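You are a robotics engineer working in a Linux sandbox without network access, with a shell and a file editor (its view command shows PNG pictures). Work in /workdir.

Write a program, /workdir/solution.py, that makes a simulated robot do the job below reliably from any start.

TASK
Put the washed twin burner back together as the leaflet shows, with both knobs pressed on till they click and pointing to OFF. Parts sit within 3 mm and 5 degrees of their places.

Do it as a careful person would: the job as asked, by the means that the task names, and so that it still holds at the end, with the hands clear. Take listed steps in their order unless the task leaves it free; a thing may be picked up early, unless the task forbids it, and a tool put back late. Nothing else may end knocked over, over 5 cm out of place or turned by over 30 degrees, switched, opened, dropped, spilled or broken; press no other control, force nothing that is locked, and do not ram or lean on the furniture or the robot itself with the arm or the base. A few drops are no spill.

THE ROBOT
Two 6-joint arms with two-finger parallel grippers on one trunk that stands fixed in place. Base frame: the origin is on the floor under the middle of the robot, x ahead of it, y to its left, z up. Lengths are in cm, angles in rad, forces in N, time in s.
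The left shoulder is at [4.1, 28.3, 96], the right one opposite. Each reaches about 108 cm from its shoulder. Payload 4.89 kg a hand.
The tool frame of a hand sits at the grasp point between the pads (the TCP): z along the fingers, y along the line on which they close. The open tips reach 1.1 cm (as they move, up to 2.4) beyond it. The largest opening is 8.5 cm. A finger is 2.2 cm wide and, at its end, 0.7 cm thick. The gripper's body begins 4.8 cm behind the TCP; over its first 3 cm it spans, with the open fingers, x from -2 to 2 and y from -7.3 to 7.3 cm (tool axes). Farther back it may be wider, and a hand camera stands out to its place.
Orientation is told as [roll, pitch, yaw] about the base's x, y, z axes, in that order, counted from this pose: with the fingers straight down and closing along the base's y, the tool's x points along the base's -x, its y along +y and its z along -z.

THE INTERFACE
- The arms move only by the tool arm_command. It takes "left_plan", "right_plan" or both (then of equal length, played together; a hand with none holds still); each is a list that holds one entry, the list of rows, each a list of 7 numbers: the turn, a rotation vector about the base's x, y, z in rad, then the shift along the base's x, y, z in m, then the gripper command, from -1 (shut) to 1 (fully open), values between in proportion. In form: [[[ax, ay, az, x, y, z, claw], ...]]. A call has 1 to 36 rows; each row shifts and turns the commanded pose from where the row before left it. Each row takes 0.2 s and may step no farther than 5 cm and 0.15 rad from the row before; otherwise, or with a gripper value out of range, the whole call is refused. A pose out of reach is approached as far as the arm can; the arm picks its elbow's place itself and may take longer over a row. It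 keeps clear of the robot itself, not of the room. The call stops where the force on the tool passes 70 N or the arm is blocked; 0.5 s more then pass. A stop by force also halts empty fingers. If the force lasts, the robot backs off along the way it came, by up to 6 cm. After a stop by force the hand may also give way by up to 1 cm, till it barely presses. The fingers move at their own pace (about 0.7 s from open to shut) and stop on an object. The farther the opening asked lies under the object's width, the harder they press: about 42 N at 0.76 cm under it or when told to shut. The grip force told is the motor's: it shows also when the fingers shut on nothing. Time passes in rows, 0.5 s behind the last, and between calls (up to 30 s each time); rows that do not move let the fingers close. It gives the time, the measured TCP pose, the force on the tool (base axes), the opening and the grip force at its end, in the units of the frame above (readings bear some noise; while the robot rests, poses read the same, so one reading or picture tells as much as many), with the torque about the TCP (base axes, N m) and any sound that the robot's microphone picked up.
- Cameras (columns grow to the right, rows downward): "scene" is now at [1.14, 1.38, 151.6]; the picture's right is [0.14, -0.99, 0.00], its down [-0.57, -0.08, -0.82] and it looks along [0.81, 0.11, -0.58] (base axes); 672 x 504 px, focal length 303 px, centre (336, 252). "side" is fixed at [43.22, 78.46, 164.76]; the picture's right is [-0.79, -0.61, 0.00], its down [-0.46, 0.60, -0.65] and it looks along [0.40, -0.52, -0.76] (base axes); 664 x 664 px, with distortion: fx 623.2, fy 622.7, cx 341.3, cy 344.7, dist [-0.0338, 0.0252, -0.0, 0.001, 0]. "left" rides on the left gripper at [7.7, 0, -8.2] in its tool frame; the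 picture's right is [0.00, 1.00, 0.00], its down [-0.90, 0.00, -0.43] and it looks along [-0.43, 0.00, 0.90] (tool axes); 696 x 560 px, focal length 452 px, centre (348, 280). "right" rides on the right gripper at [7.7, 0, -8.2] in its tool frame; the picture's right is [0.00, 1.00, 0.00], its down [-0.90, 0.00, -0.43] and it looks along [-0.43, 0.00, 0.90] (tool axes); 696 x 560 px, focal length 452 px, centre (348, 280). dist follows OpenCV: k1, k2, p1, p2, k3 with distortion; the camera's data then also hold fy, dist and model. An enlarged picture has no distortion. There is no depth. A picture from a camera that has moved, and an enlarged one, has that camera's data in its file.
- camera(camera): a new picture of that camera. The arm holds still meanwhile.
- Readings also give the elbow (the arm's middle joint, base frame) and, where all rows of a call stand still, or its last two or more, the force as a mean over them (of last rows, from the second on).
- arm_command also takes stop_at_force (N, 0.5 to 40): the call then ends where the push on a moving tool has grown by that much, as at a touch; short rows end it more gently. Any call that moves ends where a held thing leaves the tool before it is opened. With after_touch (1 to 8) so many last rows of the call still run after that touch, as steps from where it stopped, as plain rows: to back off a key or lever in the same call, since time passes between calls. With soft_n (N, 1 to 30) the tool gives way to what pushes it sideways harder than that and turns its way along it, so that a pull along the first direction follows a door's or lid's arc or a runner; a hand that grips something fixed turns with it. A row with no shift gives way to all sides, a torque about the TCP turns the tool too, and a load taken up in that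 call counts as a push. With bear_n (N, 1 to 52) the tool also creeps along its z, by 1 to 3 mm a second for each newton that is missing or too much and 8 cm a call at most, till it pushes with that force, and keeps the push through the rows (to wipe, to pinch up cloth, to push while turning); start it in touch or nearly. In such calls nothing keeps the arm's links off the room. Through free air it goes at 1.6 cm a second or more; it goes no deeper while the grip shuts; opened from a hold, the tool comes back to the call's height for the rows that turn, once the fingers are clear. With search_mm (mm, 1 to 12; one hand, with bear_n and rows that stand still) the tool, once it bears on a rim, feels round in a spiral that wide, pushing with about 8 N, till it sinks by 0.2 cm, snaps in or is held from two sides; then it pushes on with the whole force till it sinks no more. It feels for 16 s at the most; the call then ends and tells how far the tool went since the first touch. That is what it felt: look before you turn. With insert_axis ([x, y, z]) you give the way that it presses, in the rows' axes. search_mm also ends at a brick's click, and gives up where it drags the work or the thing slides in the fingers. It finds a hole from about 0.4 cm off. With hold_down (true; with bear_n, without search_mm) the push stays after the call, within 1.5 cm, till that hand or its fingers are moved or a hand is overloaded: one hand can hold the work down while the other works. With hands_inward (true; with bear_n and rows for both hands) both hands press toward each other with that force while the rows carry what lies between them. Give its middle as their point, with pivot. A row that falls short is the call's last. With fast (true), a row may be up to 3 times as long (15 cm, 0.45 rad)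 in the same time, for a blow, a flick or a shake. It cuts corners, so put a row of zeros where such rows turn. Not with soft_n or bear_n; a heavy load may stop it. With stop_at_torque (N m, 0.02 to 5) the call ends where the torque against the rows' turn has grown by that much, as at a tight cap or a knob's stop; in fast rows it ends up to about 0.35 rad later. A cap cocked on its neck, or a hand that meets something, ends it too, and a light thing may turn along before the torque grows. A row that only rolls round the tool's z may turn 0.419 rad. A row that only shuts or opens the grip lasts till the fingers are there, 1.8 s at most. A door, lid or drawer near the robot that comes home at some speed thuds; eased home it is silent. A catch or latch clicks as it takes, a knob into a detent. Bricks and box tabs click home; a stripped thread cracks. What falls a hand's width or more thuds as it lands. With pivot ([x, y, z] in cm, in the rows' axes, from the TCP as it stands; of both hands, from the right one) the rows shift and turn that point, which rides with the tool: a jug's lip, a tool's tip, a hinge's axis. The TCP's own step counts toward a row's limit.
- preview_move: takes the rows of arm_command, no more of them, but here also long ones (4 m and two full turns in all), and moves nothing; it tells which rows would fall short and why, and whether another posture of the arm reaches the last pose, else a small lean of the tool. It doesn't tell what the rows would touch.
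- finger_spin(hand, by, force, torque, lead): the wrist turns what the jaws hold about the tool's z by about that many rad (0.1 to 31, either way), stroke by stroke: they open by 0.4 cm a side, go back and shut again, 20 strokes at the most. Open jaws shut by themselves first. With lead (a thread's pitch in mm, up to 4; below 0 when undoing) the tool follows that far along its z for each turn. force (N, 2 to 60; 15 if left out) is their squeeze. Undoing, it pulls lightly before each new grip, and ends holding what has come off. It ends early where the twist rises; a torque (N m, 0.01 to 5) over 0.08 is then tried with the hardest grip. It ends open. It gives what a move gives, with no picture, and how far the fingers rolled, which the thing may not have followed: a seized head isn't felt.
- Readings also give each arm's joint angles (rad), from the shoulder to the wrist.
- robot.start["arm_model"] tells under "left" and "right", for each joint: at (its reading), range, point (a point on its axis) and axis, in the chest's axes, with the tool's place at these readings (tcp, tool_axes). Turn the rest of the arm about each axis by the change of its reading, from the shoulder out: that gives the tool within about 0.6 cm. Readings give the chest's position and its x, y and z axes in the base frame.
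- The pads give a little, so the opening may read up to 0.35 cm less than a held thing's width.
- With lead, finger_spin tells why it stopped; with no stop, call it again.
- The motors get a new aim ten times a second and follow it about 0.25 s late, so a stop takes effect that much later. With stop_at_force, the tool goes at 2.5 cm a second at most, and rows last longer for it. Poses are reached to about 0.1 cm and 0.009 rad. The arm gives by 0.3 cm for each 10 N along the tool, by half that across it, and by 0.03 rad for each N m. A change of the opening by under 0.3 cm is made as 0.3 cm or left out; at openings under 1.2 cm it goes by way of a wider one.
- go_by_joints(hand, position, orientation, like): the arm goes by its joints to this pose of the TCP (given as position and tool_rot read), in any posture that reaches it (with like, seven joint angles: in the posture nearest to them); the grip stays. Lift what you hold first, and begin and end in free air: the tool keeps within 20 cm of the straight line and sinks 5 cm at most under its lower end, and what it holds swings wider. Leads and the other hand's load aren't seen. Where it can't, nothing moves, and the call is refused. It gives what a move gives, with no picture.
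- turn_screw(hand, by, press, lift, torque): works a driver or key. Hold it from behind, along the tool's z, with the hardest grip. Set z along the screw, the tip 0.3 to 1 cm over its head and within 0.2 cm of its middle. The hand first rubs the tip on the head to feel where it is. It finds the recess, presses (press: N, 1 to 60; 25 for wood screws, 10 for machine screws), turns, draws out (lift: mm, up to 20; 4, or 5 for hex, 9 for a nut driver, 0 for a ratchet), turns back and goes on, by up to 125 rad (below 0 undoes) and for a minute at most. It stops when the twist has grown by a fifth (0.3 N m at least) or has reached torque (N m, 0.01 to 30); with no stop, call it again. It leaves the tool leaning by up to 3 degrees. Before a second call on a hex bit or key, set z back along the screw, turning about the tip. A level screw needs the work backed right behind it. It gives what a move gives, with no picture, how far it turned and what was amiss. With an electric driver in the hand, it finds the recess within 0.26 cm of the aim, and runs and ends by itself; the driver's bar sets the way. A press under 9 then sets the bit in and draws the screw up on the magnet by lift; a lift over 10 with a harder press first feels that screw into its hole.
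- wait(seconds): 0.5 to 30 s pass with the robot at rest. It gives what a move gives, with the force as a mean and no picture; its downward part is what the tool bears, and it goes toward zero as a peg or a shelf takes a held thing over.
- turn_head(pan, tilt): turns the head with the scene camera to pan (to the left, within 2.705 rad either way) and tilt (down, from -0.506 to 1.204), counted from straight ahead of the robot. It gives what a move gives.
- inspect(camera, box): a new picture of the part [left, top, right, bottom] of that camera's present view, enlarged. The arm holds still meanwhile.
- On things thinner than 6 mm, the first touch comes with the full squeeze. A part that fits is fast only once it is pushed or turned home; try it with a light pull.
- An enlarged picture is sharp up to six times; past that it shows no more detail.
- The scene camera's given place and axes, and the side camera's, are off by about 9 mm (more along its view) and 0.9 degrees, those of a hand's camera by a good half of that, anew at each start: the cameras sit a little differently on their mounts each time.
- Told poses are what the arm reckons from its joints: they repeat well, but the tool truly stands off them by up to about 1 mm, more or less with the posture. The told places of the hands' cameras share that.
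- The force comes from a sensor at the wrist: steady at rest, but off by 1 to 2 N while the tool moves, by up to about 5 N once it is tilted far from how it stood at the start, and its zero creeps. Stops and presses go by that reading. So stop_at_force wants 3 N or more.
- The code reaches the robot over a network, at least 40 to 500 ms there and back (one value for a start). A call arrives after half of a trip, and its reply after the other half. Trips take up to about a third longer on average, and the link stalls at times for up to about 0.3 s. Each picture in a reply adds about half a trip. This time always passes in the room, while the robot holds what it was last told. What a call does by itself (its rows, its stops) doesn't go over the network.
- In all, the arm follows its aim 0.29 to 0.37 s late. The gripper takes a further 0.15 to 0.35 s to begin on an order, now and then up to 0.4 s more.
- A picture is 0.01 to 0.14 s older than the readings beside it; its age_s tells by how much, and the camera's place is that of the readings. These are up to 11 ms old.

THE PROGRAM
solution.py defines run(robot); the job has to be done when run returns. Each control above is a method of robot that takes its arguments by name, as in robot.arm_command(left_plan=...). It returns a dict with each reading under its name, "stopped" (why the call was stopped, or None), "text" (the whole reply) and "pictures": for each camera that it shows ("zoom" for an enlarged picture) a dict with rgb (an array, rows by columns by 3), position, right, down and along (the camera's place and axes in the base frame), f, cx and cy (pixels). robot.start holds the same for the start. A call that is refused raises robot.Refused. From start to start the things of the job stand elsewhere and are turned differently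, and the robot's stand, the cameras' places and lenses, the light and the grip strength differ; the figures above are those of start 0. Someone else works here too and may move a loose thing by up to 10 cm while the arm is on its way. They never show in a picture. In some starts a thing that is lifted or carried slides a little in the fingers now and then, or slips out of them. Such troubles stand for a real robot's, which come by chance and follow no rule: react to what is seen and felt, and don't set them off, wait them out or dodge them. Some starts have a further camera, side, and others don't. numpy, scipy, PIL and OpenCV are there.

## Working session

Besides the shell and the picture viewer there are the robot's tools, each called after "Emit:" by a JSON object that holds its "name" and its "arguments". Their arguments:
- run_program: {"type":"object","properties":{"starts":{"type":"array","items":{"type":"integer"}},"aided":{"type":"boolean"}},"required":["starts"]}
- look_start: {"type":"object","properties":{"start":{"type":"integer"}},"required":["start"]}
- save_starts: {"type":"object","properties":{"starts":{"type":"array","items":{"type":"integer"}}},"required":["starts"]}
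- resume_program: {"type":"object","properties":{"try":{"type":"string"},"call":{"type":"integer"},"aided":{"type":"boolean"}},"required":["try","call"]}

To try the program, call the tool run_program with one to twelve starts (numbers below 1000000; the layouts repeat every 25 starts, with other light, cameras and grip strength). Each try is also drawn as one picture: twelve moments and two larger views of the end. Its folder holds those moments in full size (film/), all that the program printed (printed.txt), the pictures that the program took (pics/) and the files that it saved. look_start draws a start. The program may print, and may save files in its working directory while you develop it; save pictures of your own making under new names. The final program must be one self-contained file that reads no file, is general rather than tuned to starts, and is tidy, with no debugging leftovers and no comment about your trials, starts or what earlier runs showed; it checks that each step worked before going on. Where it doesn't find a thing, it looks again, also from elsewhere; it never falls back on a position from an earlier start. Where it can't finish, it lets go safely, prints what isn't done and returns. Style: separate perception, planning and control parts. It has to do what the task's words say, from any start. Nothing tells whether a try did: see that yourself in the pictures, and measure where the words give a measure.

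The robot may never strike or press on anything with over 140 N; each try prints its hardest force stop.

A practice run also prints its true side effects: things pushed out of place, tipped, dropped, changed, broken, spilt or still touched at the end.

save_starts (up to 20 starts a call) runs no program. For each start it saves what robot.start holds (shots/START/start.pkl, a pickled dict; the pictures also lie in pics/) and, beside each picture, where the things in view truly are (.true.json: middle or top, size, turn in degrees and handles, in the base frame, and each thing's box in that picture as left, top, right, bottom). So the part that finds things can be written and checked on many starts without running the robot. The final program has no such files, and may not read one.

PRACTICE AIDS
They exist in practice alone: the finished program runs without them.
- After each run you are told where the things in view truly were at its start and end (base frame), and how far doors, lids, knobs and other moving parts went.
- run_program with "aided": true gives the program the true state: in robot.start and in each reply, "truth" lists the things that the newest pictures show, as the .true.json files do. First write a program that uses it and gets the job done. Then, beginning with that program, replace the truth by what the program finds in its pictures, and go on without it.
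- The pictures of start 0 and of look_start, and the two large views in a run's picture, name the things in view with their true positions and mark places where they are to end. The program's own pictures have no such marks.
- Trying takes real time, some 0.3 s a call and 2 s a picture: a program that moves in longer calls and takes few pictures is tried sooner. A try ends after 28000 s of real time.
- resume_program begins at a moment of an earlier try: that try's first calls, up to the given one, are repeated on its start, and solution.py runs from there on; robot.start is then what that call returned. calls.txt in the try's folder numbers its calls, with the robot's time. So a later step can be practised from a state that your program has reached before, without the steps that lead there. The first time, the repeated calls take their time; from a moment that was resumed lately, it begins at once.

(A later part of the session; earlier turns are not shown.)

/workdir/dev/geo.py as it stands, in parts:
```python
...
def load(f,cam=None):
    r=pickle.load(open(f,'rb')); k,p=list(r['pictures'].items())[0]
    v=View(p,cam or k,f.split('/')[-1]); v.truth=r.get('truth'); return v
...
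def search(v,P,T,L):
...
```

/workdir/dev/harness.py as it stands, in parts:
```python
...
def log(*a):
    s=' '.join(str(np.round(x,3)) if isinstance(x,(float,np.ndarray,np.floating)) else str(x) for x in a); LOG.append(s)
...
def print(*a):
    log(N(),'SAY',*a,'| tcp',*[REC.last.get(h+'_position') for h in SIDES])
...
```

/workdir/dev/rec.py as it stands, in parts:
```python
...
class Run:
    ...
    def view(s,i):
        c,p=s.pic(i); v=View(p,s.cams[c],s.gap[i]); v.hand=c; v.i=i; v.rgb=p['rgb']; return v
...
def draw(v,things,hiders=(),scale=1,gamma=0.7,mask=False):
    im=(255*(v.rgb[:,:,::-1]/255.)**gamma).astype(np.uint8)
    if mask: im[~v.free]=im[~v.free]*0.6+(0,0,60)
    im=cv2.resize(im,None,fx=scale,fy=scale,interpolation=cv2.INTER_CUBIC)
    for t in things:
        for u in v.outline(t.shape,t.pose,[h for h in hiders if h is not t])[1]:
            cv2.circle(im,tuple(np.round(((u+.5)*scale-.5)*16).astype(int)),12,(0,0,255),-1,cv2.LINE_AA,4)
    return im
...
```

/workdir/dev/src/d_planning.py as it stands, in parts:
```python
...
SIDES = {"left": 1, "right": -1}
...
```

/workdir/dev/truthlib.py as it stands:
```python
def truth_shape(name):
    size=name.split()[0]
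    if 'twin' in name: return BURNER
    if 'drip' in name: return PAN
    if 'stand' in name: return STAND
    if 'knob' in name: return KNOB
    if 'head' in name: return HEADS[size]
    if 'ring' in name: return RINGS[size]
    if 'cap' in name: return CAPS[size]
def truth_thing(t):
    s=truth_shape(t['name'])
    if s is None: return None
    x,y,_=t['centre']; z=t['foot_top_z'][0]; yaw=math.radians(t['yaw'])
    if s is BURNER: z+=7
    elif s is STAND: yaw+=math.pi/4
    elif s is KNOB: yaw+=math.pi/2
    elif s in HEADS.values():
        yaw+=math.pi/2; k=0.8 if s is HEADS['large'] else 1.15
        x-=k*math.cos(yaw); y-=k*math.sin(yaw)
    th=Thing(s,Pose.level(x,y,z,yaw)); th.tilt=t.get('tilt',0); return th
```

```bash
cd /workdir; ls runs/010_start5 | head -30; cut -c1-190 runs/010_start5/log.txt | sed -n '14,200p'
```

```text
calls.txt
film
film.png
log.txt
pics
printed.txt
rec.pkl
solution.py
   #34 search knob merit 0.91 888 mid [73.22 -0.25 74.6 ] lean 0 cpu 5 
   #34 search knob merit 0.81 902 mid [74.31 29.2  74.6 ] lean 0 cpu 5 
#34 PICK drip pan right tilt 0.12 0.12 D,q [ 7.104e+01 -1.000e-02] [80.01 -1.82] cost 1.6  at [ 84.7 -25.7  74. ]
   #36 locate drip pan d [ 0.043 -0.002  0.029] sup 0.9 301 err [ 0.02  0.26 -0.09] tilt 0
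   #38 down left 0.05 F [-0.5, -0.4, 3.4]  
   #39 locate drip pan d [ 0.046 -0.044 -0.002] sup 0.55 170 err [ 0.06  0.22 -0.09] tilt 0
   #42 load d [ 0.186 -0.094  0.2    0.025  0.     0.001] sup 0.85 175 gap 0.39 err [-0.09  0.19  0.23] tilt 2
   #42 seat d [ 0.001 -0.041  0.005]
   #44 load d [ 0.009 -0.103  0.203  0.035 -0.023  0.002] sup 0.65 186 gap 0.33 err [-0.05  0.14  0.68] tilt 3
   #45 settle n 1 err [-0.028 -0.001 -0.047] rot [ 0. -0.  0.]
   #46 down left 0.2 F [-0.4, 0.5, 3.3]  
   #49 holds True [-0.053  0.123 -0.145] lean 1.7 yaw  err [-0.03  0.06 -0.24] tilt 0
#49 PICK drip pan left tilt -0.0 -0.0 D,q [ 6.875e+01 -2.000e-02] [75.91  0.21] cost 0.0  at [84.  63.9 74. ]
   #52 locate drip pan d [ 0.029 -0.078  0.001] sup 0.87 292 err [ 0.12 -0.02  0.06] tilt 0
   #54 down left 0.11 F [0.7, -0.2, 0.3]  
   #55 locate drip pan d [ 0.002 -0.021  0.003] sup 0.42 139 err [ 0.12 -0.04  0.06] tilt 0
   #58 load d [-0.129  0.041  0.014 -0.01  -0.01  -0.   ] sup 0.8 134 gap 0.45 err [ 0.09 -0.02  0.15] tilt 1
   #58 seat d [-0.016 -0.061 -0.   ]
   #60 load d [ 0.006 -0.014  0.022  0.001  0.001 -0.   ] sup 0.8 134 gap 0.45 err [ 0.13 -0.02  0.27] tilt 1
   #61 settle n 1 err [0.019 0.02  0.088] rot [-0.004 -0.005  0.001]
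   #62 down left 0.02 F [1.0, -0.6, -0.8]  
   #65 holds True [-0.019  0.004  0.009] lean 0.1 yaw  err [ 0.07 -0.02  0.1 ] tilt 0
#65 PICK large burner head left tilt 0.45 0.45 D,q [63.32  0.66] [68.58  2.62] cost 0.2  at [73.3 42.4 74. ]
   #67 locate large burner head d [-0.072 -0.053  0.025] sup 0.96 236 err [ 0.06 -0.01  0.08] yaw 0.7 tilt 0
   #69 down left -0.02 F [1.3, 0.4, -1.1]  
   #70 locate large burner head d [-0.025  0.009  0.012] sup 0.93 232 err [ 0.04 -0.    0.1 ] yaw 0.7 tilt 0
   #73 load d [-0.075 -0.097 -0.023  0.003  0.001 -0.002] sup 0.9 212 gap 5.76 err [ 0.16 -0.09  0.13] yaw -0.5 tilt 0
   #73 seat d [ 0.034 -0.053  0.016]
   #75 load d [ 0.005  0.015 -0.019 -0.004 -0.003 -0.005] sup 0.93 211 gap 5.76 err [ 0.12 -0.06  0.2 ] yaw -0.4 tilt 0
   #80 settle n 5 err [ 0.01  -0.059 -0.024] rot [-0.001 -0.     0.001]
   #81 down left 0.06 F [-0.3, 1.1, -0.1] stopped in row 10 (l 
   #84 holds True [ 0.072 -0.094  0.092] lean 0.3 yaw 0.4 err [ 0.09 -0.03  0.17] yaw 0.0 tilt 0
#84 PICK small burner head left tilt 0.45 0.45 D,q [68.93 -2.01] [76.5  -2.68] cost 0.7  at [71.2 -9.5 74. ]
   #87 locate small burner head d [ 0.142 -0.23   0.007] sup 0.96 171 err [ 0.13 -0.    0.07] yaw -0.1 tilt 0
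   #89 down left -0.04 F [1.9, -0.5, 0.2]  
   #90 locate small burner head d [-0.018  0.01   0.011] sup 0.9 166 err [0.11 0.01 0.08] yaw -0.1 tilt 0
   #93 load d [-0.102 -0.019 -0.064 -0.001  0.002 -0.003] sup 0.88 149 gap 4.32 err [ 0.11 -0.02  0.07] yaw 0.4 tilt 0
   #93 seat d [-0.011 -0.001  0.005]
   #95 load d [ 0.013 -0.006 -0.034  0.    -0.005  0.002] sup 0.93 150 gap 4.32 err [ 0.08 -0.06  0.1 ] yaw 0.3 tilt 0
   #96 settle n 1 err [0.003 0.027 0.038] rot [ 0.001  0.    -0.003]
   #97 down left 0.1 F [1.7, 0.3, 1.1]  
   #100 holds True [0.064 0.033 0.097] lean 0.4 yaw -0.2 err [0.11 0.03 0.16] yaw 0.3 tilt 0
#100 PICK large flame ring left tilt 0.45 0.45 D,q [58.13 -2.11] [75.43  1.66] cost 0.7  at [72.1 10.7 74. ]
   #102 locate large flame ring d [0.011 0.003 0.014] sup 0.97 225 err [ 0.06 -0.02  0.07] tilt 0
   #104 down left 0.04 F [1.4, -0.5, 1.3]  
   #105 locate large flame ring d [ 0.011 -0.005  0.038] sup 0.95 223 err [ 0.07 -0.03  0.11] tilt 0
   #109 load d [-0.113 -0.035 -0.051 -0.001 -0.006 -0.   ] sup 0.92 208 gap 5.76 err [ 0.09 -0.04  0.1 ] tilt 0
   #109 seat d [ 0.11  -0.134  0.   ]
   #111 load d [ 0.012  0.001 -0.017 -0.001 -0.    -0.001] sup 0.95 207 gap 5.76 err [ 0.13 -0.09  0.14] tilt 0
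   #115 settle n 4 err [ 0.003  0.013 -0.044] rot [-0.001  0.003 -0.004]
   #116 down left 0.11 F [1.7, -0.1, -0.2]  
   #119 holds True [0.038 0.06  0.1  ] lean 0.2 yaw  err [ 0.05 -0.05  0.16] tilt 0
#119 PICK small flame ring left tilt 0.45 0.45 D,q [55.97 -1.93] [76.21  2.42] cost 0.7  at [71.4 18.6 74. ]
   #122 locate small flame ring d [0.005 0.009 0.006] sup 0.9 175 err [0.08 0.02 0.07] tilt 0
   #124 down left 0.0 F [1.3, -0.4, 1.0]  
   #125 locate small flame ring d [ 0.018 -0.012  0.027] sup 0.91 175 err [0.09 0.01 0.09] tilt 0
   #129 load d [-0.095 -0.017 -0.041 -0.002 -0.002  0.001] sup 0.91 161 gap 4.41 err [ 0.1  -0.05  0.19] tilt 0
   #129 seat d [0.102 0.008 0.   ]
   #131 load d [-0.009  0.001 -0.02  -0.001 -0.016 -0.   ] sup 0.9 161 gap 4.41 err [ 0.07 -0.07  0.18] tilt 0
   #136 settle n 5 err [ 0.047 -0.039 -0.013] rot [ 0.001  0.001 -0.001]
   #137 down left 0.68 F [1.9, 0.0, 0.6] stopped in row 5 (le 
   #138 stopped in row 4 (left hand): it sank and bears again, or is held from two sides; the commanded pose is now the measured one []
   #138 ROUND [-0.32  0.09 -0.63] ["left joints allow a turn about the tool's z of: [5.411, -0.524]", 'the left tool went since the first touch: [-0.28, 0.09, -0.62]', 'stopped in row 4 (lef
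   #143 settle n 5 err [-0.02  -0.042 -0.036] rot [ 0.005 -0.001 -0.002]
   #144 down left 0.08 F [0.8, -0.9, 0.0]  
   #147 holds True [0.067 0.045 0.067] lean 0.8 yaw  err [ 0.05 -0.04  0.12] tilt 0
#147 PICK large burner cap left tilt 0.45 0.45 D,q [76.01  1.43] [75.6   1.66] cost 0.2  at [93.9 44.7 74. ]
   #149 locate large burner cap d [ 0.013 -0.099  0.011] sup 1.0 93 err [ 0.07 -0.01  0.07] tilt 0
   #151 down left -0.03 F [1.0, -0.9, -0.6]  
   #152 locate large burner cap d [-0.023 -0.012  0.008] sup 1.0 91 err [ 0.05 -0.03  0.08] tilt 0
   #155 load d [-0.081 -0.066 -0.072 -0.001 -0.016 -0.003] sup 0.91 74 gap 5.76 err [ 0.13 -0.01  0.11] tilt 0
   #155 seat d [ 0.17 -0.17  0.  ]
   #157 load d [-0.012  0.006 -0.004  0.    -0.014  0.   ] sup 0.89 73 gap 5.76 err [ 0.06 -0.08  0.17] tilt 0
   #159 settle n 2 err [-0.02   0.015  0.004] rot [ 0.002  0.004 -0.003]
   #160 down left 0.1 F [0.4, -1.0, -0.7]  
   #163 holds True [0.057 0.045 0.126] lean 0.2 yaw  err [ 0.1  -0.01  0.19] tilt 0
#163 PICK small burner cap right tilt 0.52 0.52 D,q [76.49 -1.12] [76.53 -2.7 ] cost 0.3  at [ 86.3 -13.9  74. ]
   #166 locate small burner cap d [-0.001 -0.094  0.009] sup 1.0 72 err [ 0.01  0.1  -0.11] tilt 0
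   #168 down left -0.02 F [0.4, 0.6, 1.4]  
   #169 locate small burner cap d [0.006 0.019 0.046] sup 1.0 69 err [ 0.02  0.12 -0.06] tilt 0
   #172 load d [-0.004  0.032 -0.084 -0.    -0.006 -0.001] sup 0.93 55 gap 4.35 err [-0.08  0.15  0.04] tilt 1
   #172 seat d [ 0.338 -0.298  0.   ]
   #174 load d [ 0.013  0.001 -0.026 -0.     0.001 -0.001] sup 0.87 55 gap 4.35 err [-0.04  0.22  0.07] tilt 1
   #179 settle n 5 err [-0.001 -0.045 -0.027] rot [-0.002 -0.001 -0.003]
   #180 down left 0.49 F [-2.1, 0.3, -1.4] stopped in row 5 (ri 
   #181 ROUND [-0.18  0.27 -0.44] ["right joints allow a turn about the tool's z of: [0.175, -5.76]", 'the right tool went since the first touch: [-0.09, 0.22, -0.08]']
   #186 settle n 5 err [-0.047  0.029 -0.081] rot [-0.001  0.006  0.002]
   #187 down left 0.07 F [-7.4, 2.0, 4.6]  
   #190 holds True [-0.182 -0.119  0.129] lean 0.3 yaw  err [-0.03  0.23 -0.  ] tilt 0
#190 PICK pan stand right tilt 0.45 0.45 D,q [74.94 -2.43] [72.42 -2.66] cost 0.3  at [104.5 -26.8  74. ]
   #192 locate pan stand d [-0.012 -0.023  0.025] sup 0.95 309 err [ 0.05  0.22 -0.09] yaw 0.2 tilt 0
   #194 down left -0.02 F [-1.0, -0.5, -0.1]  
   #195 locate pan stand d [-0.021 -0.038  0.017] sup 0.97 252 err [ 0.03  0.18 -0.07] yaw 0.3 tilt 0
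   #198 load d [-0.161  0.188 -0.027 -0.009 -0.    -0.002] sup 0.99 228 gap 0.6 err [-0.04  0.19  0.04] yaw 0.3 tilt 0
#198 SAY Looking again: the drip pan is not where it was. | tcp [52.0, 49.94, 110.01] [83.71, -6.3, 91.08]
   #200 down left 0.15 F [0.2, -0.3, -0.2]  
   #208 search pan stand merit 0.95 981 mid [104.46 -26.71  74.42] lean 0 cpu 5 [([111.4, 59.2, 76.4], -125.0, 0), ([104.4, -26.9, 76.4], -7.0, 0)]
#208 PICK pan stand left tilt -0.6 -0.6 D,q [77.49 -0.11] [63.12 -0.85] cost 1.6  at [111.5  59.2  74. ]
   #211 locate pan stand d [-0.053 -0.075  0.082] sup 0.84 353 err [ 0.07 -0.06  0.14] yaw 0.2 tilt 0
   #213 down left 0.02 F [1.0, -0.7, 0.2]  
   #214 locate pan stand d [-0.011 -0.024  0.015] sup 0.79 267 err [ 0.06 -0.08  0.16] yaw 0.1 tilt 0
   #217 load d [ 0.001 -0.036 -0.067 -0.004  0.    -0.006] sup 0.75 264 gap 0.6 err [ 0.06 -0.02  0.15] yaw 0.4 tilt 0
   #217 seat d [-0.063  0.024  0.   ]
   #219 load d [-0.004  0.009  0.014  0.001 -0.002 -0.   ] sup 0.78 265 gap 0.6 err [ 0.04 -0.04  0.14] yaw 0.4 tilt 0
   #221 settle n 2 err [ 0.014 -0.02  -0.009] rot [-0.001  0.001 -0.001]
   #222 down left 0.11 F [2.0, -1.2, -2.0]  
   #225 holds True [ 0.007  0.101 -0.034] lean 0.1 yaw -0.5 err [0.1  0.01 0.03] yaw 0.1 tilt 0
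#225 PICK pan stand right tilt 0.45 0.45 D,q [74.94 -2.43] [72.42 -2.66] cost 0.3  at [104.5 -26.7  74. ]
   #228 locate pan stand d [-0.029 -0.013  0.021] sup 0.95 312 err [ 0.04  0.18 -0.09] yaw 0.0 tilt 0
   #230 down left -0.04 F [-1.3, -0.1, -0.5]  
   #231 locate pan stand d [-0.001 -0.019  0.043] sup 0.96 255 err [ 0.03  0.16 -0.05] yaw 0.2 tilt 0
   #234 load d [-0.104  0.176 -0.03  -0.006  0.004  0.005] sup 0.99 231 gap 0.6 err [-0.1   0.15 -0.03] yaw 0.5 tilt 0
#234 SAY Looking again: the drip pan is not where it was. | tcp [52.03, 49.94, 110.03] [83.74, -6.28, 91.48]
   #236 down left 0.11 F [-0.7, -0.6, -1.3]  
   #244 search pan stand merit 0.96 984 mid [104.48 -26.68  74.42] lean 0 cpu 5 [([93.4, 25.3, 83.4], 179.0, 0), ([104.4, -26.9, 76.4], -7.0, 0)]
#244 PICK pan stand right tilt 0.45 0.45 D,q [74.99 -2.43] [72.42 -2.66] cost 0.3  at [104.5 -26.7  74. ]
   #246 locate pan stand d [-0.019 -0.006  0.015] sup 0.97 312 err [ 0.06  0.21 -0.1 ] yaw 0.2 tilt 0
   #248 down left -0.03 F [-1.1, 0.1, -0.6]  
   #249 locate pan stand d [-0.013 -0.026  0.03 ] sup 0.95 256 err [ 0.05  0.19 -0.07] yaw 0.4 tilt 0
   #252 load d [-0.367  0.121  0.083 -0.004 -0.041  0.   ] sup 0.98 242 gap 0.6 err [-0.09  0.1   0.5 ] yaw -0.3 tilt 3
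#252 SAY Looking again: the drip pan is not where it was. | tcp [52.03, 49.94, 110.03] [83.71, -6.29, 91.38]
   #254 down left 0.21 F [-1.8, -0.7, 0.4]  
   #262 search pan stand merit 0.95 981 mid [104.44 -26.69  74.42] lean 0 cpu 5 [([93.4, 25.3, 83.4], 179.0, 0), ([104.4, -26.9, 76.4], -7.0, 0)]
#262 PICK pan stand right tilt 0.45 0.45 D,q [74.97 -2.42] [72.42 -2.66] cost 0.3  at [104.4 -26.7  74. ]
   #264 locate pan stand d [ 0.005 -0.014  0.028] sup 0.98 311 err [ 0.05  0.2  -0.09] yaw 0.4 tilt 0
   #266 down left 0.04 F [-1.2, -0.4, -0.3]  
   #267 locate pan stand d [-0.024 -0.01   0.025] sup 0.94 254 err [ 0.02  0.19 -0.06] yaw 0.5 tilt 0
   #270 load d [-0.401  0.086  0.105 -0.003 -0.041 -0.002] sup 0.94 244 gap 0.6 err [-0.17  0.1   0.5 ] yaw -0.2 tilt 3
#270 SAY Looking again: the drip pan is not where it was. | tcp [52.02, 49.95, 110.03] [83.68, -6.26, 91.36]
   #272 down left 0.12 F [-2.2, -1.2, 0.2]  
   #280 search pan stand merit 0.95 983 mid [104.39 -26.65  74.42] lean 0 cpu 5 [([93.4, 25.3, 83.4], 179.0, 0), ([104.4, -26.9, 76.4], -7.0, 0)]
#280 PICK pan stand right tilt 0.45 0.45 D,q [74.94 -2.42] [72.42 -2.66] cost 0.3  at [104.4 -26.7  74. ]
   #282 locate pan stand d [ 0.012 -0.017  0.012] sup 0.97 311 err [ 0.    0.23 -0.1 ] yaw 0.5 tilt 0
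   #284 down left -0.05 F [-1.6, -0.2, -0.5]  
   #285 locate pan stand d [-0.016 -0.02   0.038] sup 0.96 252 err [-0.01  0.21 -0.07] yaw 0.6 tilt 0
   #288 load d [-0.371  0.131  0.067 -0.006 -0.037  0.004] sup 0.96 244 gap 0.6 err [-0.18  0.16  0.43] yaw 0.5 tilt 2
#288 SAY Looking again: the drip pan is not where it was. | tcp [52.02, 49.95, 110.03] [83.65, -6.21, 91.45]
   #290 down left 0.13 F [-2.4, -1.1, 0.3]  
   #298 search pan stand merit 0.95 984 mid [104.4  -26.6   74.42] lean 0 cpu 4 [([93.4, 25.3, 83.4], 179.0, 0), ([104.4, -26.9, 76.4], -6.0, 0)]
#298 PICK pan stand right tilt 0.45 0.45 D,q [74.96 -2.42] [72.42 -2.66] cost 0.3  at [104.4 -26.6  74. ]
   #300 locate pan stand d [-0.017 -0.013  0.029] sup 0.95 310 err [-0.02  0.29 -0.09] yaw -0.4 tilt 0
   #302 down left -0.03 F [-1.7, -0.2, 0.1]  
   #303 locate pan stand d [ 0.017 -0.054  0.024] sup 0.95 257 err [-0.    0.23 -0.06] yaw -0.3 tilt 0
   #306 load d [-0.102  0.069 -0.049 -0.003  0.004  0.004] sup 1.0 233 gap 0.6 err [-0.08  0.14 -0.01] yaw 0.4 tilt 0
#306 SAY Looking again: the drip pan is not where it was. | tcp [52.03, 49.94, 110.03] [83.68, -6.19, 91.42]
   #308 down left 0.14 F [-1.8, -0.6, 2.1]  
   #316 search pan stand merit 0.96 981 mid [104.36 -26.59  74.42] lean 0 cpu 4 [([93.4, 25.3, 83.4], 179.0, 0), ([104.3, -26.8, 76.4], -6.0, 0)]
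#316 PICK pan stand right tilt 0.45 0.45 D,q [74.93 -2.42] [72.42 -2.66] cost 0.3  at [104.4 -26.6  74. ]
   #318 locate pan stand d [-0.005 -0.013  0.024] sup 0.97 311 err [ 0.06  0.19 -0.09] yaw -0.4 tilt 0
   #320 down left 0.04 F [-1.5, -0.4, 0.0]  
   #321 locate pan stand d [-0.    -0.002  0.036] sup 0.97 252 err [ 0.06  0.19 -0.05] yaw -0.3 tilt 0
   #324 load d [-0.143  0.071 -0.041 -0.001  0.004  0.003] sup 0.99 227 gap 0.6 err [-0.04  0.17 -0.09] yaw -0.3 tilt 0
#324 SAY Looking again: the drip pan is not where it was. | tcp [52.03, 49.94, 110.03] [83.78, -6.18, 91.32]
   #326 down left 0.08 F [-1.5, -0.3, -1.5]  
   #334 search pan stand merit 0.96 983 mid [104.33 -26.54  74.42] lean 0 cpu 4 [([93.4, 25.3, 83.4], 179.0, 0), ([104.3, -26.8, 76.4], -6.0, 0)]
#334 PICK pan stand right tilt 0.45 0.45 D,q [74.94 -2.42] [72.42 -2.66] cost 0.3  at [104.3 -26.5  74. ]
   #336 locate pan stand d [-0.817 -1.664 -0.003] sup 0.15 305 err [ 3.71  3.2  -0.12] yaw -3.3 tilt 0
#336 SAY Looking again: the pan stand is not where it was. | tcp [52.02, 49.94, 110.03] [99.41, -30.44, 85.84]
   #344 search pan stand merit 0.96 964 mid [ 99.81 -31.12  74.42] lean 0 cpu 3 [([93.4, 25.3, 83.4], 179.0, 0), ([99.8, -31.4, 76.4], -9.0, 0)]
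#344 PICK pan stand right tilt 0.45 0.45 D,q [76.66  2.12] [72.42 -2.66] cost 0.2  at [ 99.8 -31.1  74. ]
   #346 locate pan stand d [ 0.002 -0.013 -0.007] sup 0.97 311 err [ 0.02  0.26 -0.12] yaw 0.4 tilt 0
   #348 down left -0.06 F [-0.4, 0.3, -1.3]  
   #349 locate pan stand d [-0.006 -0.019  0.044] sup 0.95 248 err [ 0.01  0.25 -0.08] yaw 0.6 tilt 0
   #353 load d [-0.242  0.052  0.127 -0.001 -0.032  0.001] sup 0.96 238 gap 0.6 err [-0.12  0.14  0.46] yaw 0.2 tilt 2
#353 SAY Looking again: the drip pan is not where it was. | tcp [52.03, 49.94, 110.03] [83.78, -6.28, 91.4]
   #356 down left 0.09 F [-1.0, 0.9, 0.0]  
   #364 search pan stand merit 0.93 999 mid [ 99.89 -31.    74.42] lean 0 cpu 3 [([93.4, 25.3, 83.4], 179.0, 0), ([99.9, -31.3, 76.4], -9.0, 0)]
#364 SAY Stopped: the pan stand does not get into its place. Not in place: pan stand, knob, knob. | tcp [52.02, 49.94, 110.03] [88.12, -33.18, 94.58]
calls 365 real 1021 cpu 93
```

```bash
cd /workdir/dev; cat mont.py; cat > t10.py <<'E'
from rec import *
np.set_printoptions(precision=2,suppress=True,linewidth=160)
r=Run('010_start5')
last={}
for i in sorted(r.file):
    for t in r.calls[i-1][2].get('truth') or []:
        if i>=160 and t['centre'][2]>78 and t['centre'][1]<15:
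            k=t['name']; v=(tuple(t['centre']),t['tilt'])
            if last.get(k)!=v: print(i,k,v)
            last[k]=v
ims=[draw(r.view(i),[]) for i in (172,190,198,234,252,324)]
cv2.imwrite('/workdir/view/m.png',np.vstack([np.hstack(ims[:3]),np.hstack(ims[3:])]))
E
python3 t10.py
```

```text
import sys,cv2,numpy as np,os
def mont(files,out,cols=2,w=696,gamma=0.8,rot180=False):
    ims=[]
    for f in files:
        im=cv2.imread(f) if isinstance(f,str) else f
        if rot180: im=im[::-1,::-1]
        h=int(w*560/696)
        s=min(w/im.shape[1],h/im.shape[0])
        im=cv2.resize(im,None,fx=s,fy=s,interpolation=cv2.INTER_AREA if s<1 else cv2.INTER_CUBIC)
        c=np.zeros((h,w,3),np.uint8); c[:min(h,im.shape[0]),:min(w,im.shape[1])]=im[:h,:w]
        c=(255*(c/255.)**gamma).astype(np.uint8)
        if isinstance(f,str): cv2.putText(c,os.path.basename(f),(4,14),0,0.5,(0,255,255),1)
        ims.append(c)
    while len(ims)%cols: ims.append(ims[0]*0)
    cv2.imwrite(out,np.vstack([np.hstack(ims[i:i+cols]) for i in range(0,len(ims),cols)]))
if __name__=='__main__':
    mont(sys.argv[5:],sys.argv[1],int(sys.argv[2]),int(sys.argv[3]),float(sys.argv[4]))
163 twin burner ((90.6, 14.0, 78.7), 0)
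163 drip pan ((93.3, 3.0, 80.8), 0)
163 small burner head ((94.5, 2.8, 82.0), 0)
163 small flame ring ((93.4, 2.8, 83.4), 0)
163 leaflet ((119.5, 12.0, 87.3), 0)
172 small burner cap ((90.0, -0.1, 86.6), 1)
174 small burner cap ((93.5, 2.7, 85.6), 1)
190 small burner head ((94.4, 2.8, 82.0), 0)
190 small flame ring ((93.3, 2.7, 83.4), 0)
190 small burner cap ((93.4, 2.7, 84.2), 0)
198 drip pan ((93.2, 4.9, 81.8), 13)
198 small burner head ((94.5, 3.5, 82.6), 28)
198 small flame ring ((93.5, 4.6, 83.8), 28)
198 small burner cap ((93.8, 5.8, 85.1), 56)
198 round pan stand ((88.2, -2.1, 87.7), 0)
204 small burner head ((94.5, 3.5, 82.6), 27)
204 small flame ring ((93.5, 4.5, 83.8), 27)
204 small burner cap ((93.6, 5.0, 84.5), 27)
234 small burner head ((95.2, 4.7, 81.6), 73)
234 small flame ring ((94.9, 6.5, 81.4), 73)
234 small burner cap ((95.1, 7.3, 81.7), 73)
234 round pan stand ((88.2, -2.1, 88.1), 0)
252 round pan stand ((88.0, -2.1, 87.9), 3)
270 round pan stand ((88.1, -2.1, 87.8), 3)
288 round pan stand ((88.1, -2.1, 87.9), 2)
306 round pan stand ((88.1, -2.0, 88.0), 0)
324 round pan stand ((88.2, -2.0, 88.0), 0)
353 round pan stand ((88.2, -2.0, 87.8), 2)
```

View /workdir/view/m.png

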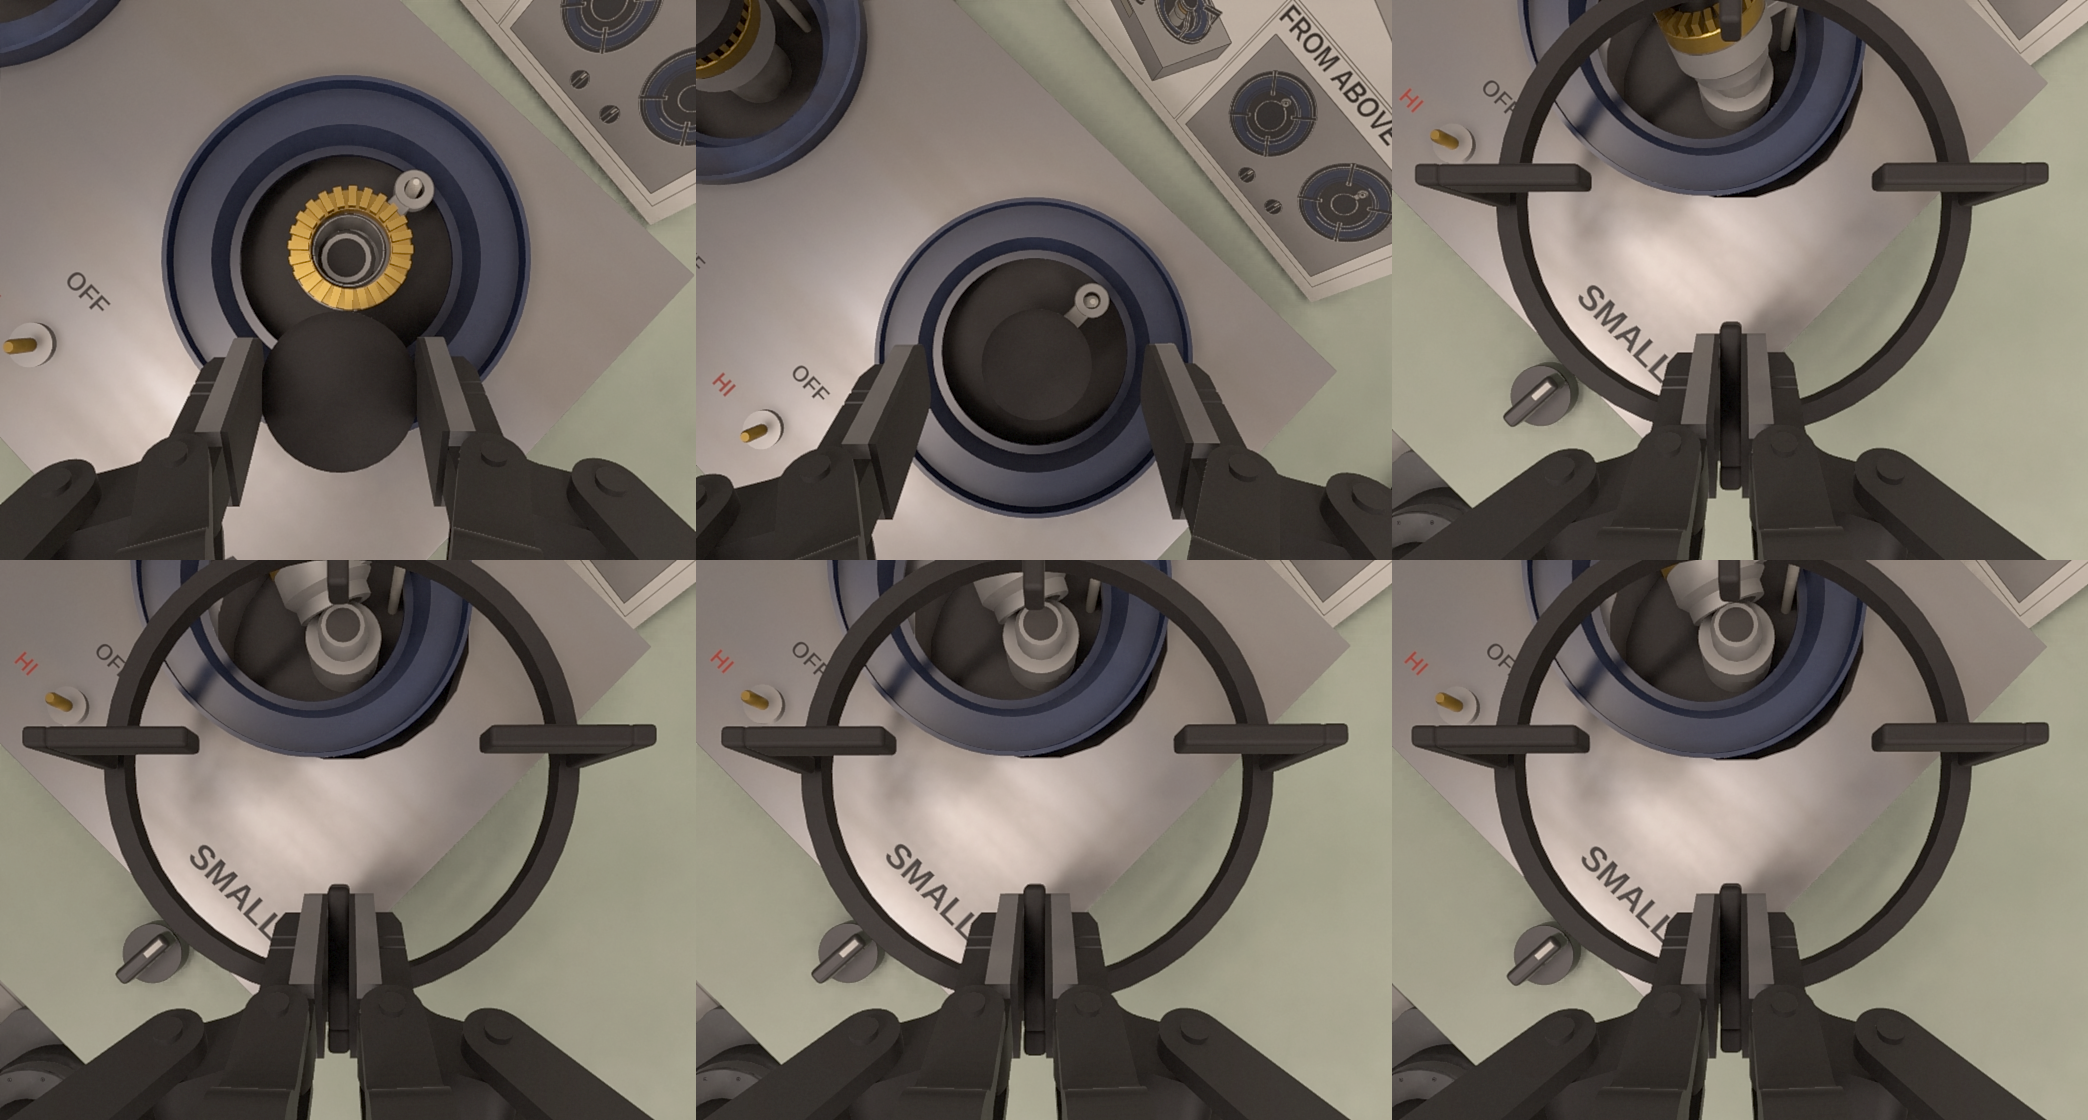

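```bash
cd /workdir/dev; cat > t11.py <<'E'
from rec import *
np.set_printoptions(precision=2,suppress=True,linewidth=160)
r=Run(sys.argv[1])
h=sys.argv[2]
for i in range(int(sys.argv[3]),int(sys.argv[4])+1):
    n,kw,rep=r.calls[i-1]
    print(i,n,{k:v for k,v in kw.items() if 'plan' not in k},rep.get('time_s'),rep.get(h+'_position'),rep.get(h+'_tool_rot'),rep.get(h+'_force'),rep.get(h+'_finger_gap'),rep.get('stopped'))
    if n=='arm_command' and h+'_plan' in kw and len(sys.argv)>5:
        rows=np.array(kw[h+'_plan'][0])
        j=i-2
        while h+'_position' not in r.calls[j][2]: j-=1
        p=np.array(r.calls[j][2][h+'_position'])+np.cumsum(rows[:,3:6],0)*100
        if len(rows)>5: print(np.hstack([p,np.cumsum(rows[:,:3],0)]))
E
python3 t11.py 010_start5 right 189 198 1; grep -n "" /workdir/runs/010_start5/printed.txt | tail -5
```

```text
189 arm_command {} 484.7 [93.13, 2.44, 92.0] [-0.009, 0.51, -2.367] [-1.3, -0.1, -0.6] 5.97 None
190 camera {'camera': 'right'} None None None None None None
191 arm_command {} 490.3 [99.58, -30.73, 85.53] [-0.004, 0.445, -2.475] [-0.7, 0.0, 0.3] 2.55 None
[[ 93.59   0.07  92.    -0.     0.    -0.01]
 [ 94.05  -2.29  92.    -0.01   0.01  -0.02]
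 [ 94.5   -4.66  92.    -0.01   0.01  -0.02]
 [ 94.96  -7.03  92.    -0.02   0.01  -0.03]
 [ 95.42  -9.4   92.    -0.02   0.02  -0.04]
 [ 95.88 -11.76  92.    -0.02   0.02  -0.05]
 [ 96.34 -14.13  92.    -0.03   0.02  -0.06]
 [ 96.8  -16.5   92.    -0.03   0.03  -0.07]
 [ 97.25 -18.87  92.    -0.03   0.03  -0.07]
 [ 97.71 -21.23  92.    -0.04   0.03  -0.08]
 [ 98.17 -23.6   92.    -0.04   0.04  -0.09]
 [ 98.63 -25.97  92.    -0.04   0.04  -0.1 ]
 [ 99.09 -28.34  92.    -0.05   0.04  -0.11]
 [ 99.55 -30.7   92.    -0.05   0.05  -0.11]
 [ 99.55 -30.7   92.    -0.05   0.05  -0.11]
 [ 99.55 -30.7   89.83  -0.05   0.05  -0.11]
 [ 99.55 -30.7   87.66  -0.05   0.05  -0.11]
 [ 99.55 -30.7   85.49  -0.05   0.05  -0.11]
 [ 99.55 -30.7   85.49  -0.05   0.05  -0.11]]
192 camera {'camera': 'right'} None None None None None None
193 arm_command {} 493.0 [99.58, -30.73, 84.52] [-0.004, 0.445, -2.475] [-0.7, -0.4, -0.7] 2.55 None
194 arm_command {'stop_at_force': 5.0} 497.6 [99.58, -30.76, 79.77] [-0.004, 0.445, -2.475] [-1.0, -0.5, -0.1] 2.55 None
[[ 99.58 -30.73  84.09   0.     0.     0.  ]
 [ 99.58 -30.73  83.67   0.     0.     0.  ]
 [ 99.58 -30.73  83.24   0.     0.     0.  ]
 [ 99.58 -30.73  82.82   0.     0.     0.  ]
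 [ 99.58 -30.73  82.39   0.     0.     0.  ]
 [ 99.58 -30.73  82.19   0.     0.     0.  ]
 [ 99.58 -30.73  81.99   0.     0.     0.  ]
 [ 99.58 -30.73  81.79   0.     0.     0.  ]
 [ 99.58 -30.73  81.59   0.     0.     0.  ]
 [ 99.58 -30.73  81.39   0.     0.     0.  ]
 [ 99.58 -30.73  81.19   0.     0.     0.  ]
 [ 99.58 -30.73  80.99   0.     0.     0.  ]
 [ 99.58 -30.73  80.79   0.     0.     0.  ]
 [ 99.58 -30.73  80.59   0.     0.     0.  ]
 [ 99.58 -30.73  80.39   0.     0.     0.  ]
 [ 99.58 -30.73  80.19   0.     0.     0.  ]
 [ 99.58 -30.73  79.99   0.     0.     0.  ]
 [ 99.58 -30.73  79.79   0.     0.     0.  ]]
195 camera {'camera': 'right'} None None None None None None
196 arm_command {} 500.6 [99.57, -30.75, 79.79] [0.003, 0.442, -2.471] [-1.9, -1.0, 0.9] 0.6 None
197 arm_command {} 507.4 [83.71, -6.3, 91.08] [-0.002, 0.454, -2.367] [-1.2, -1.6, -0.1] 0.6 None
[[ 99.57 -30.75  79.79   0.     0.     0.  ]
 [ 99.57 -30.75  80.59   0.     0.    -0.  ]
 [ 99.57 -30.75  80.59   0.     0.     0.  ]
 [ 98.35 -28.87  80.59   0.     0.     0.01]
 [ 97.13 -27.    80.59   0.     0.     0.02]
 [ 95.91 -25.12  80.59   0.     0.     0.03]
 [ 94.7  -23.24  80.59   0.     0.     0.03]
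 [ 94.7  -23.24  80.59   0.     0.     0.03]
 [ 94.7  -23.24  82.54   0.     0.     0.03]
 [ 94.7  -23.24  84.5    0.     0.     0.03]
 [ 94.7  -23.24  86.45   0.     0.     0.03]
 [ 94.7  -23.24  88.41   0.     0.     0.03]
 [ 94.7  -23.24  88.41   0.     0.     0.03]
 [ 93.48 -21.37  88.41   0.     0.     0.04]
 [ 92.26 -19.49  88.41   0.     0.     0.05]
 [ 91.04 -17.61  88.41   0.     0.     0.06]
 [ 89.82 -15.74  88.41   0.     0.     0.07]
 [ 88.6  -13.86  88.41   0.     0.     0.08]
 [ 88.6  -13.86  88.41   0.     0.     0.08]
 [ 88.6  -13.86  89.86   0.     0.     0.08]
 [ 88.6  -13.86  91.32   0.     0.     0.08]
 [ 88.6  -13.86  91.32   0.     0.     0.08]
 [ 87.39 -11.98  91.32   0.     0.     0.08]
 [ 86.17 -10.11  91.32   0.     0.     0.09]
 [ 84.95  -8.23  91.32   0.     0.     0.1 ]
 [ 83.73  -6.35  91.32   0.     0.     0.11]
 [ 83.73  -6.35  91.32   0.     0.     0.11]
 [ 83.73  -6.35  91.12   0.     0.     0.11]
 [ 83.73  -6.35  91.12   0.     0.     0.11]]
198 camera {'camera': 'right'} None None None None None None
1:#324 SAY Looking again: the drip pan is not where it was. | tcp [52.03, 49.94, 110.03] [83.78, -6.18, 91.32]
2:#336 SAY Looking again: the pan stand is not where it was. | tcp [52.02, 49.94, 110.03] [99.41, -30.44, 85.84]
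3:#353 SAY Looking again: the drip pan is not where it was. | tcp [52.03, 49.94, 110.03] [83.78, -6.28, 91.4]
4:#364 SAY Stopped: the pan stand does not get into its place. Not in place: pan stand, knob, knob. | tcp [52.02
5:calls 365 real 1021 cpu 93
```

```bash
cd /workdir/dev; cat > t12.py <<'E'
from rec import *
import re
np.set_printoptions(precision=3,suppress=True,linewidth=160)
n=0
for name in sys.argv[1:]:
    r=Run(name)
    for l in open(r.d+'/log.txt'):
        m=re.search(r'#(\d+) settle n (\d+) err (\[.*?\])',l)
        if not m or int(m[2])<4: continue
        e,k=int(m[1]),int(m[2]); print(name,e,m[3])
        for i in range(e-k+1,e+2):
            nm,kw,rep=r.calls[i-1]; h=[x for x in SIDES if x+'_plan' in kw][0]
            rows=np.array(kw[h+'_plan'][0]); j=i-2
            while h+'_position' not in r.calls[j][2]: j-=1
            print('   cmd',rows[:,3:6].sum(0)*100,'moved',np.array(rep[h+'_position'])-r.calls[j][2][h+'_position'],'rot',np.array(rep[h+'_tool_rot'])-r.calls[j][2][h+'_tool_rot'])
        n+=1
        if n>=7: sys.exit()
E
python3 t12.py 010_start5 010_start9; python3 - <<'E'
import pickle
s,c=pickle.load(open('/workdir/runs/010_start5/rec.pkl','rb'))
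print(c[180][2]['text'][-900:])
E
```

```text
010_start5 80 [ 0.01  -0.059 -0.024]
   cmd [ 0.003  0.012 -0.519] moved [ 0.01 -0.02 -0.49] rot [-0.007  0.006 -0.004]
   cmd [0.008 0.047 0.   ] moved [0. 0. 0.] rot [0. 0. 0.]
   cmd [0.008 0.047 0.   ] moved [ 0.    0.12 -0.05] rot [0. 0. 0.]
   cmd [ 0.008 -0.049  0.   ] moved [0. 0. 0.] rot [0. 0. 0.]
   cmd [ 0.008 -0.049  0.   ] moved [ 0.02 -0.12  0.  ] rot [0. 0. 0.]
   cmd [ 0.     0.    -1.944] moved [-0.02  0.07 -1.88] rot [ 0.002 -0.003  0.001]
010_start5 115 [ 0.003  0.013 -0.044]
   cmd [ 0.002 -0.008 -0.529] moved [-0.02 -0.01 -0.56] rot [0. 0. 0.]
   cmd [ 0.03  -0.018  0.   ] moved [0. 0. 0.] rot [0. 0. 0.]
   cmd [ 0.03  -0.018  0.   ] moved [ 0.11  0.   -0.02] rot [0. 0. 0.]
   cmd [-0.058 -0.018  0.   ] moved [-0.07 -0.01 -0.01] rot [0. 0. 0.]
   cmd [ 0.     0.    -0.786] moved [ 0.    0.02 -0.68] rot [ 0.    -0.001  0.   ]
010_start5 136 [ 0.047 -0.039 -0.013]
   cmd [-0.043  0.017 -0.507] moved [-0.07 -0.03 -0.43] rot [-0.005  0.012 -0.011]
   cmd [-0.03   0.031  0.   ] moved [ 0.    0.12 -0.01] rot [0. 0. 0.]
   cmd [-0.03  -0.065  0.   ] moved [ 0.01 -0.12 -0.04] rot [0. 0. 0.]
   cmd [-0.038  0.031  0.   ] moved [-0.12  0.1  -0.01] rot [0. 0. 0.]
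   cmd [ 0.058 -0.049  0.   ] moved [ 0.12 -0.1   0.  ] rot [0. 0. 0.]
   cmd [ 0.     0.    -0.805] moved [ 0.03 -0.02 -0.13] rot [0.001 0.    0.   ]
010_start5 143 [-0.02  -0.042 -0.036]
   cmd [ 0.241 -0.028  0.105] moved [ 0.21 -0.06  0.11] rot [-0.003 -0.009 -0.002]
   cmd [0.022 0.021 0.   ] moved [ 0.05  0.06 -0.03] rot [0.001 0.    0.002]
   cmd [-0.017 -0.027  0.   ] moved [-0.01  0.   -0.02] rot [-0.001  0.    -0.001]
   cmd [-0.01  -0.028  0.   ] moved [-0.02 -0.07  0.02] rot [ 0.    -0.002  0.   ]
   cmd [0.008 0.026 0.   ] moved [-0.01 -0.01 -0.01] rot [0. 0. 0.]
   cmd [ 0.     0.    -0.115] moved [-0.01  0.   -0.04] rot [0.    0.002 0.   ]
010_start5 179 [-0.001 -0.045 -0.027]
   cmd [ 0.013 -0.017 -0.521] moved [ 0.01 -0.02 -0.5 ] rot [0. 0. 0.]
   cmd [ 0.017 -0.028  0.   ] moved [ 0.    0.   -0.01] rot [0. 0. 0.]
   cmd [ 0.017 -0.028  0.   ] moved [0. 0. 0.] rot [0. 0. 0.]
   cmd [ 0.017 -0.028  0.   ] moved [ 0.02 -0.08 -0.01] rot [0. 0. 0.]
   cmd [0.001 0.036 0.   ] moved [ 0.    0.   -0.01] rot [0. 0. 0.]
   cmd [ 0.     0.    -0.972] moved [ 0.03  0.06 -0.48] rot [0. 0. 0.]
010_start5 186 [-0.047  0.029 -0.081]
   cmd [ 0.154 -0.291  0.098] moved [ 0.09 -0.26  0.02] rot [ 0.    -0.011  0.031]
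   cmd [ 0.055 -0.023  0.   ] moved [0. 0. 0.] rot [0. 0. 0.]
   cmd [ 0.055 -0.023  0.   ] moved [0.01 0.   0.  ] rot [0. 0. 0.]
   cmd [ 0.047 -0.023  0.   ] moved [0.02 0.   0.  ] rot [-0.003 -0.003  0.   ]
   cmd [ 0.038 -0.023  0.   ] moved [0. 0. 0.] rot [0. 0. 0.]
   cmd [ 0.     0.    -0.072] moved [0.01 0.   0.  ] rot [0. 0. 0.]
010_start9 50 [ 0.053 -0.05   0.027]
   cmd [-0.011 -0.001 -2.88 ] moved [-0.06  0.04 -2.9 ] rot [-0.007  0.     0.   ]
   cmd [ 0.07  -0.032  0.   ] moved [ 0.15 -0.09  0.06] rot [ 0.    -0.002  0.   ]
   cmd [-0.055  0.04   0.   ] moved [-0.11  0.08 -0.02] rot [0.    0.002 0.   ]
   cmd [ 0.038 -0.024  0.   ] moved [ 0.   -0.01  0.  ] rot [0. 0. 0.]
   cmd [ 0.038 -0.016  0.   ] moved [ 0.1  -0.07 -0.01] rot [0. 0. 0.]
   cmd [ 0.    0.   -1.46] moved [ 0.03  0.01 -1.38] rot [ 0.    -0.002  0.   ]
9, 49.94, 110.01]
left_tool_rot: [-0.002, -0.002, 0.0]
left_force: [0.2, -0.3, 0.5]
left_mean force: [0.23, -0.5, 0.79]
left_ft_torque: [0.05, 0.05, 0.0]
left_finger_gap: 7.35
left_gripper_force: 0.0
left_joint angles: [-0.463, -0.101, 0.0, 1.777, 1.677, 1.569, -0.463]
left_elbow: [2.39, 39.4, 138.28]
right_position: [93.01, 2.8, 86.33]
right_tool_rot: [-0.007, 0.531, -2.398]
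right_force: [-0.1, 1.1, 4.4]
right_mean force: [-1.37, -0.58, 6.58]
right_ft_torque: [0.18, -0.3, 0.04]
right_finger_gap: 4.35
right_gripper_force: 28.8
right_joint angles: [0.279, 1.143, 0.0, 0.714, 2.335, 1.337, 2.735]
right_elbow: [43.0, -30.6, 113.59]
right joints allow a turn about the tool's z of: [0.175, -5.76]
the right tool went since the first touch: [-0.09, 0.22, -0.08]
chest position: [-0.01, 0.0, 96.0]
chest axes: [[1.0, 0.0, 0.0002], [0.0, 1.0, 0.0], [-0.0002, 0.0, 1.0]]
head pan, tilt: [0.131, 0.744]
```

```bash
cd /workdir/dev; python3 - <<'E'
import pickle,numpy as np
np.set_printoptions(precision=3,suppress=True,linewidth=160)
s,c=pickle.load(open('/workdir/runs/010_start5/rec.pkl','rb'))
for i in list(range(76,81))+list(range(112,116))+list(range(132,137)):
    r=c[i-1][2]; print(i,r['left_position'],r['left_tool_rot'],r['left_joint angles'],r['chest position'],r['chest axes'][0])
s,c=pickle.load(open('/workdir/runs/010_start9/rec.pkl','rb'))
for i in range(46,51):
    r=c[i-1][2]; h=[x for x in ('left','right') if x+'_plan' in c[i-1][1]][0]; print(i,r[h+'_position'],r[h+'_tool_rot'],r[h+'_joint angles'])
E
```

```text
76 [93.26, 25.22, 85.59] [-0.002, 0.455, 2.609] [-0.026, 0.922, 0.0, 1.134, 2.449, 1.337, 2.63] [-0.0, 0.0, 96.0] [1.0, 0.0, 0.0]
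77 [93.26, 25.22, 85.59] [-0.002, 0.455, 2.609] [-0.026, 0.922, 0.0, 1.134, 2.449, 1.337, 2.63] [-0.0, 0.0, 96.0] [1.0, 0.0, 0.0]
78 [93.26, 25.34, 85.54] [-0.002, 0.455, 2.609] [-0.028, 0.92, 0.0, 1.136, 2.45, 1.337, 2.63] [-0.0, 0.0, 96.0] [1.0, 0.0, 0.0]
79 [93.26, 25.34, 85.54] [-0.002, 0.455, 2.609] [-0.028, 0.92, 0.0, 1.136, 2.45, 1.337, 2.63] [-0.0, 0.0, 96.0] [1.0, 0.0, 0.0]
80 [93.28, 25.22, 85.54] [-0.002, 0.455, 2.609] [-0.026, 0.922, 0.0, 1.134, 2.45, 1.337, 2.63] [-0.0, 0.0, 96.0] [1.0, 0.0, 0.0]
112 [93.5, 25.3, 86.08] [0.0, 0.457, 1.733] [-0.086, 1.054, 0.0, 0.764, 1.857, 1.115, 1.656] [-0.0, 0.0, 96.0] [1.0, 0.0, 0.0]
113 [93.5, 25.3, 86.08] [0.0, 0.457, 1.733] [-0.086, 1.054, 0.0, 0.764, 1.857, 1.115, 1.656] [-0.0, 0.0, 96.0] [1.0, 0.0, 0.0]
114 [93.61, 25.3, 86.06] [0.0, 0.457, 1.733] [-0.086, 1.058, 0.0, 0.757, 1.854, 1.115, 1.656] [-0.0, 0.0, 96.0] [1.0, 0.0, 0.0]
115 [93.54, 25.29, 86.05] [0.0, 0.457, 1.733] [-0.084, 1.054, 0.0, 0.764, 1.857, 1.115, 1.658] [-0.0, 0.0, 96.0] [1.0, 0.0, 0.0]
132 [93.22, 3.07, 86.35] [-0.003, 0.466, 2.171] [0.199, 1.112, 0.0, 0.723, 2.183, 1.255, 2.426] [-0.0, 0.0, 96.0] [1.0, 0.0, 0.0]
133 [93.22, 3.19, 86.34] [-0.003, 0.466, 2.171] [0.197, 1.11, 0.0, 0.726, 2.185, 1.253, 2.426] [-0.0, 0.0, 96.0] [1.0, 0.0, 0.0]
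134 [93.23, 3.07, 86.3] [-0.003, 0.466, 2.171] [0.199, 1.114, 0.0, 0.723, 2.183, 1.255, 2.428] [-0.0, 0.0, 96.0] [1.0, 0.0, 0.0]
135 [93.11, 3.17, 86.29] [-0.003, 0.466, 2.171] [0.199, 1.108, 0.0, 0.731, 2.189, 1.255, 2.426] [-0.0, 0.0, 96.0] [1.0, 0.0, 0.0]
136 [93.23, 3.07, 86.29] [-0.003, 0.466, 2.171] [0.199, 1.114, 0.0, 0.723, 2.183, 1.255, 2.428] [-0.0, 0.0, 96.0] [1.0, 0.0, 0.0]
46 [89.27, 28.45, 85.2] [-0.014, 0.005, -0.004] [-0.002, 0.988, 0.0, 0.841, 1.824, 1.557, -0.005]
47 [89.42, 28.36, 85.26] [-0.014, 0.003, -0.004] [0.0, 0.991, 0.0, 0.833, 1.819, 1.557, -0.003]
48 [89.31, 28.44, 85.24] [-0.014, 0.005, -0.004] [-0.002, 0.986, 0.0, 0.84, 1.822, 1.557, -0.005]
49 [89.31, 28.43, 85.24] [-0.014, 0.005, -0.004] [-0.002, 0.986, 0.0, 0.84, 1.822, 1.557, -0.005]
50 [89.41, 28.36, 85.23] [-0.014, 0.005, -0.004] [-0.002, 0.991, 0.0, 0.833, 1.819, 1.557, -0.003]
```

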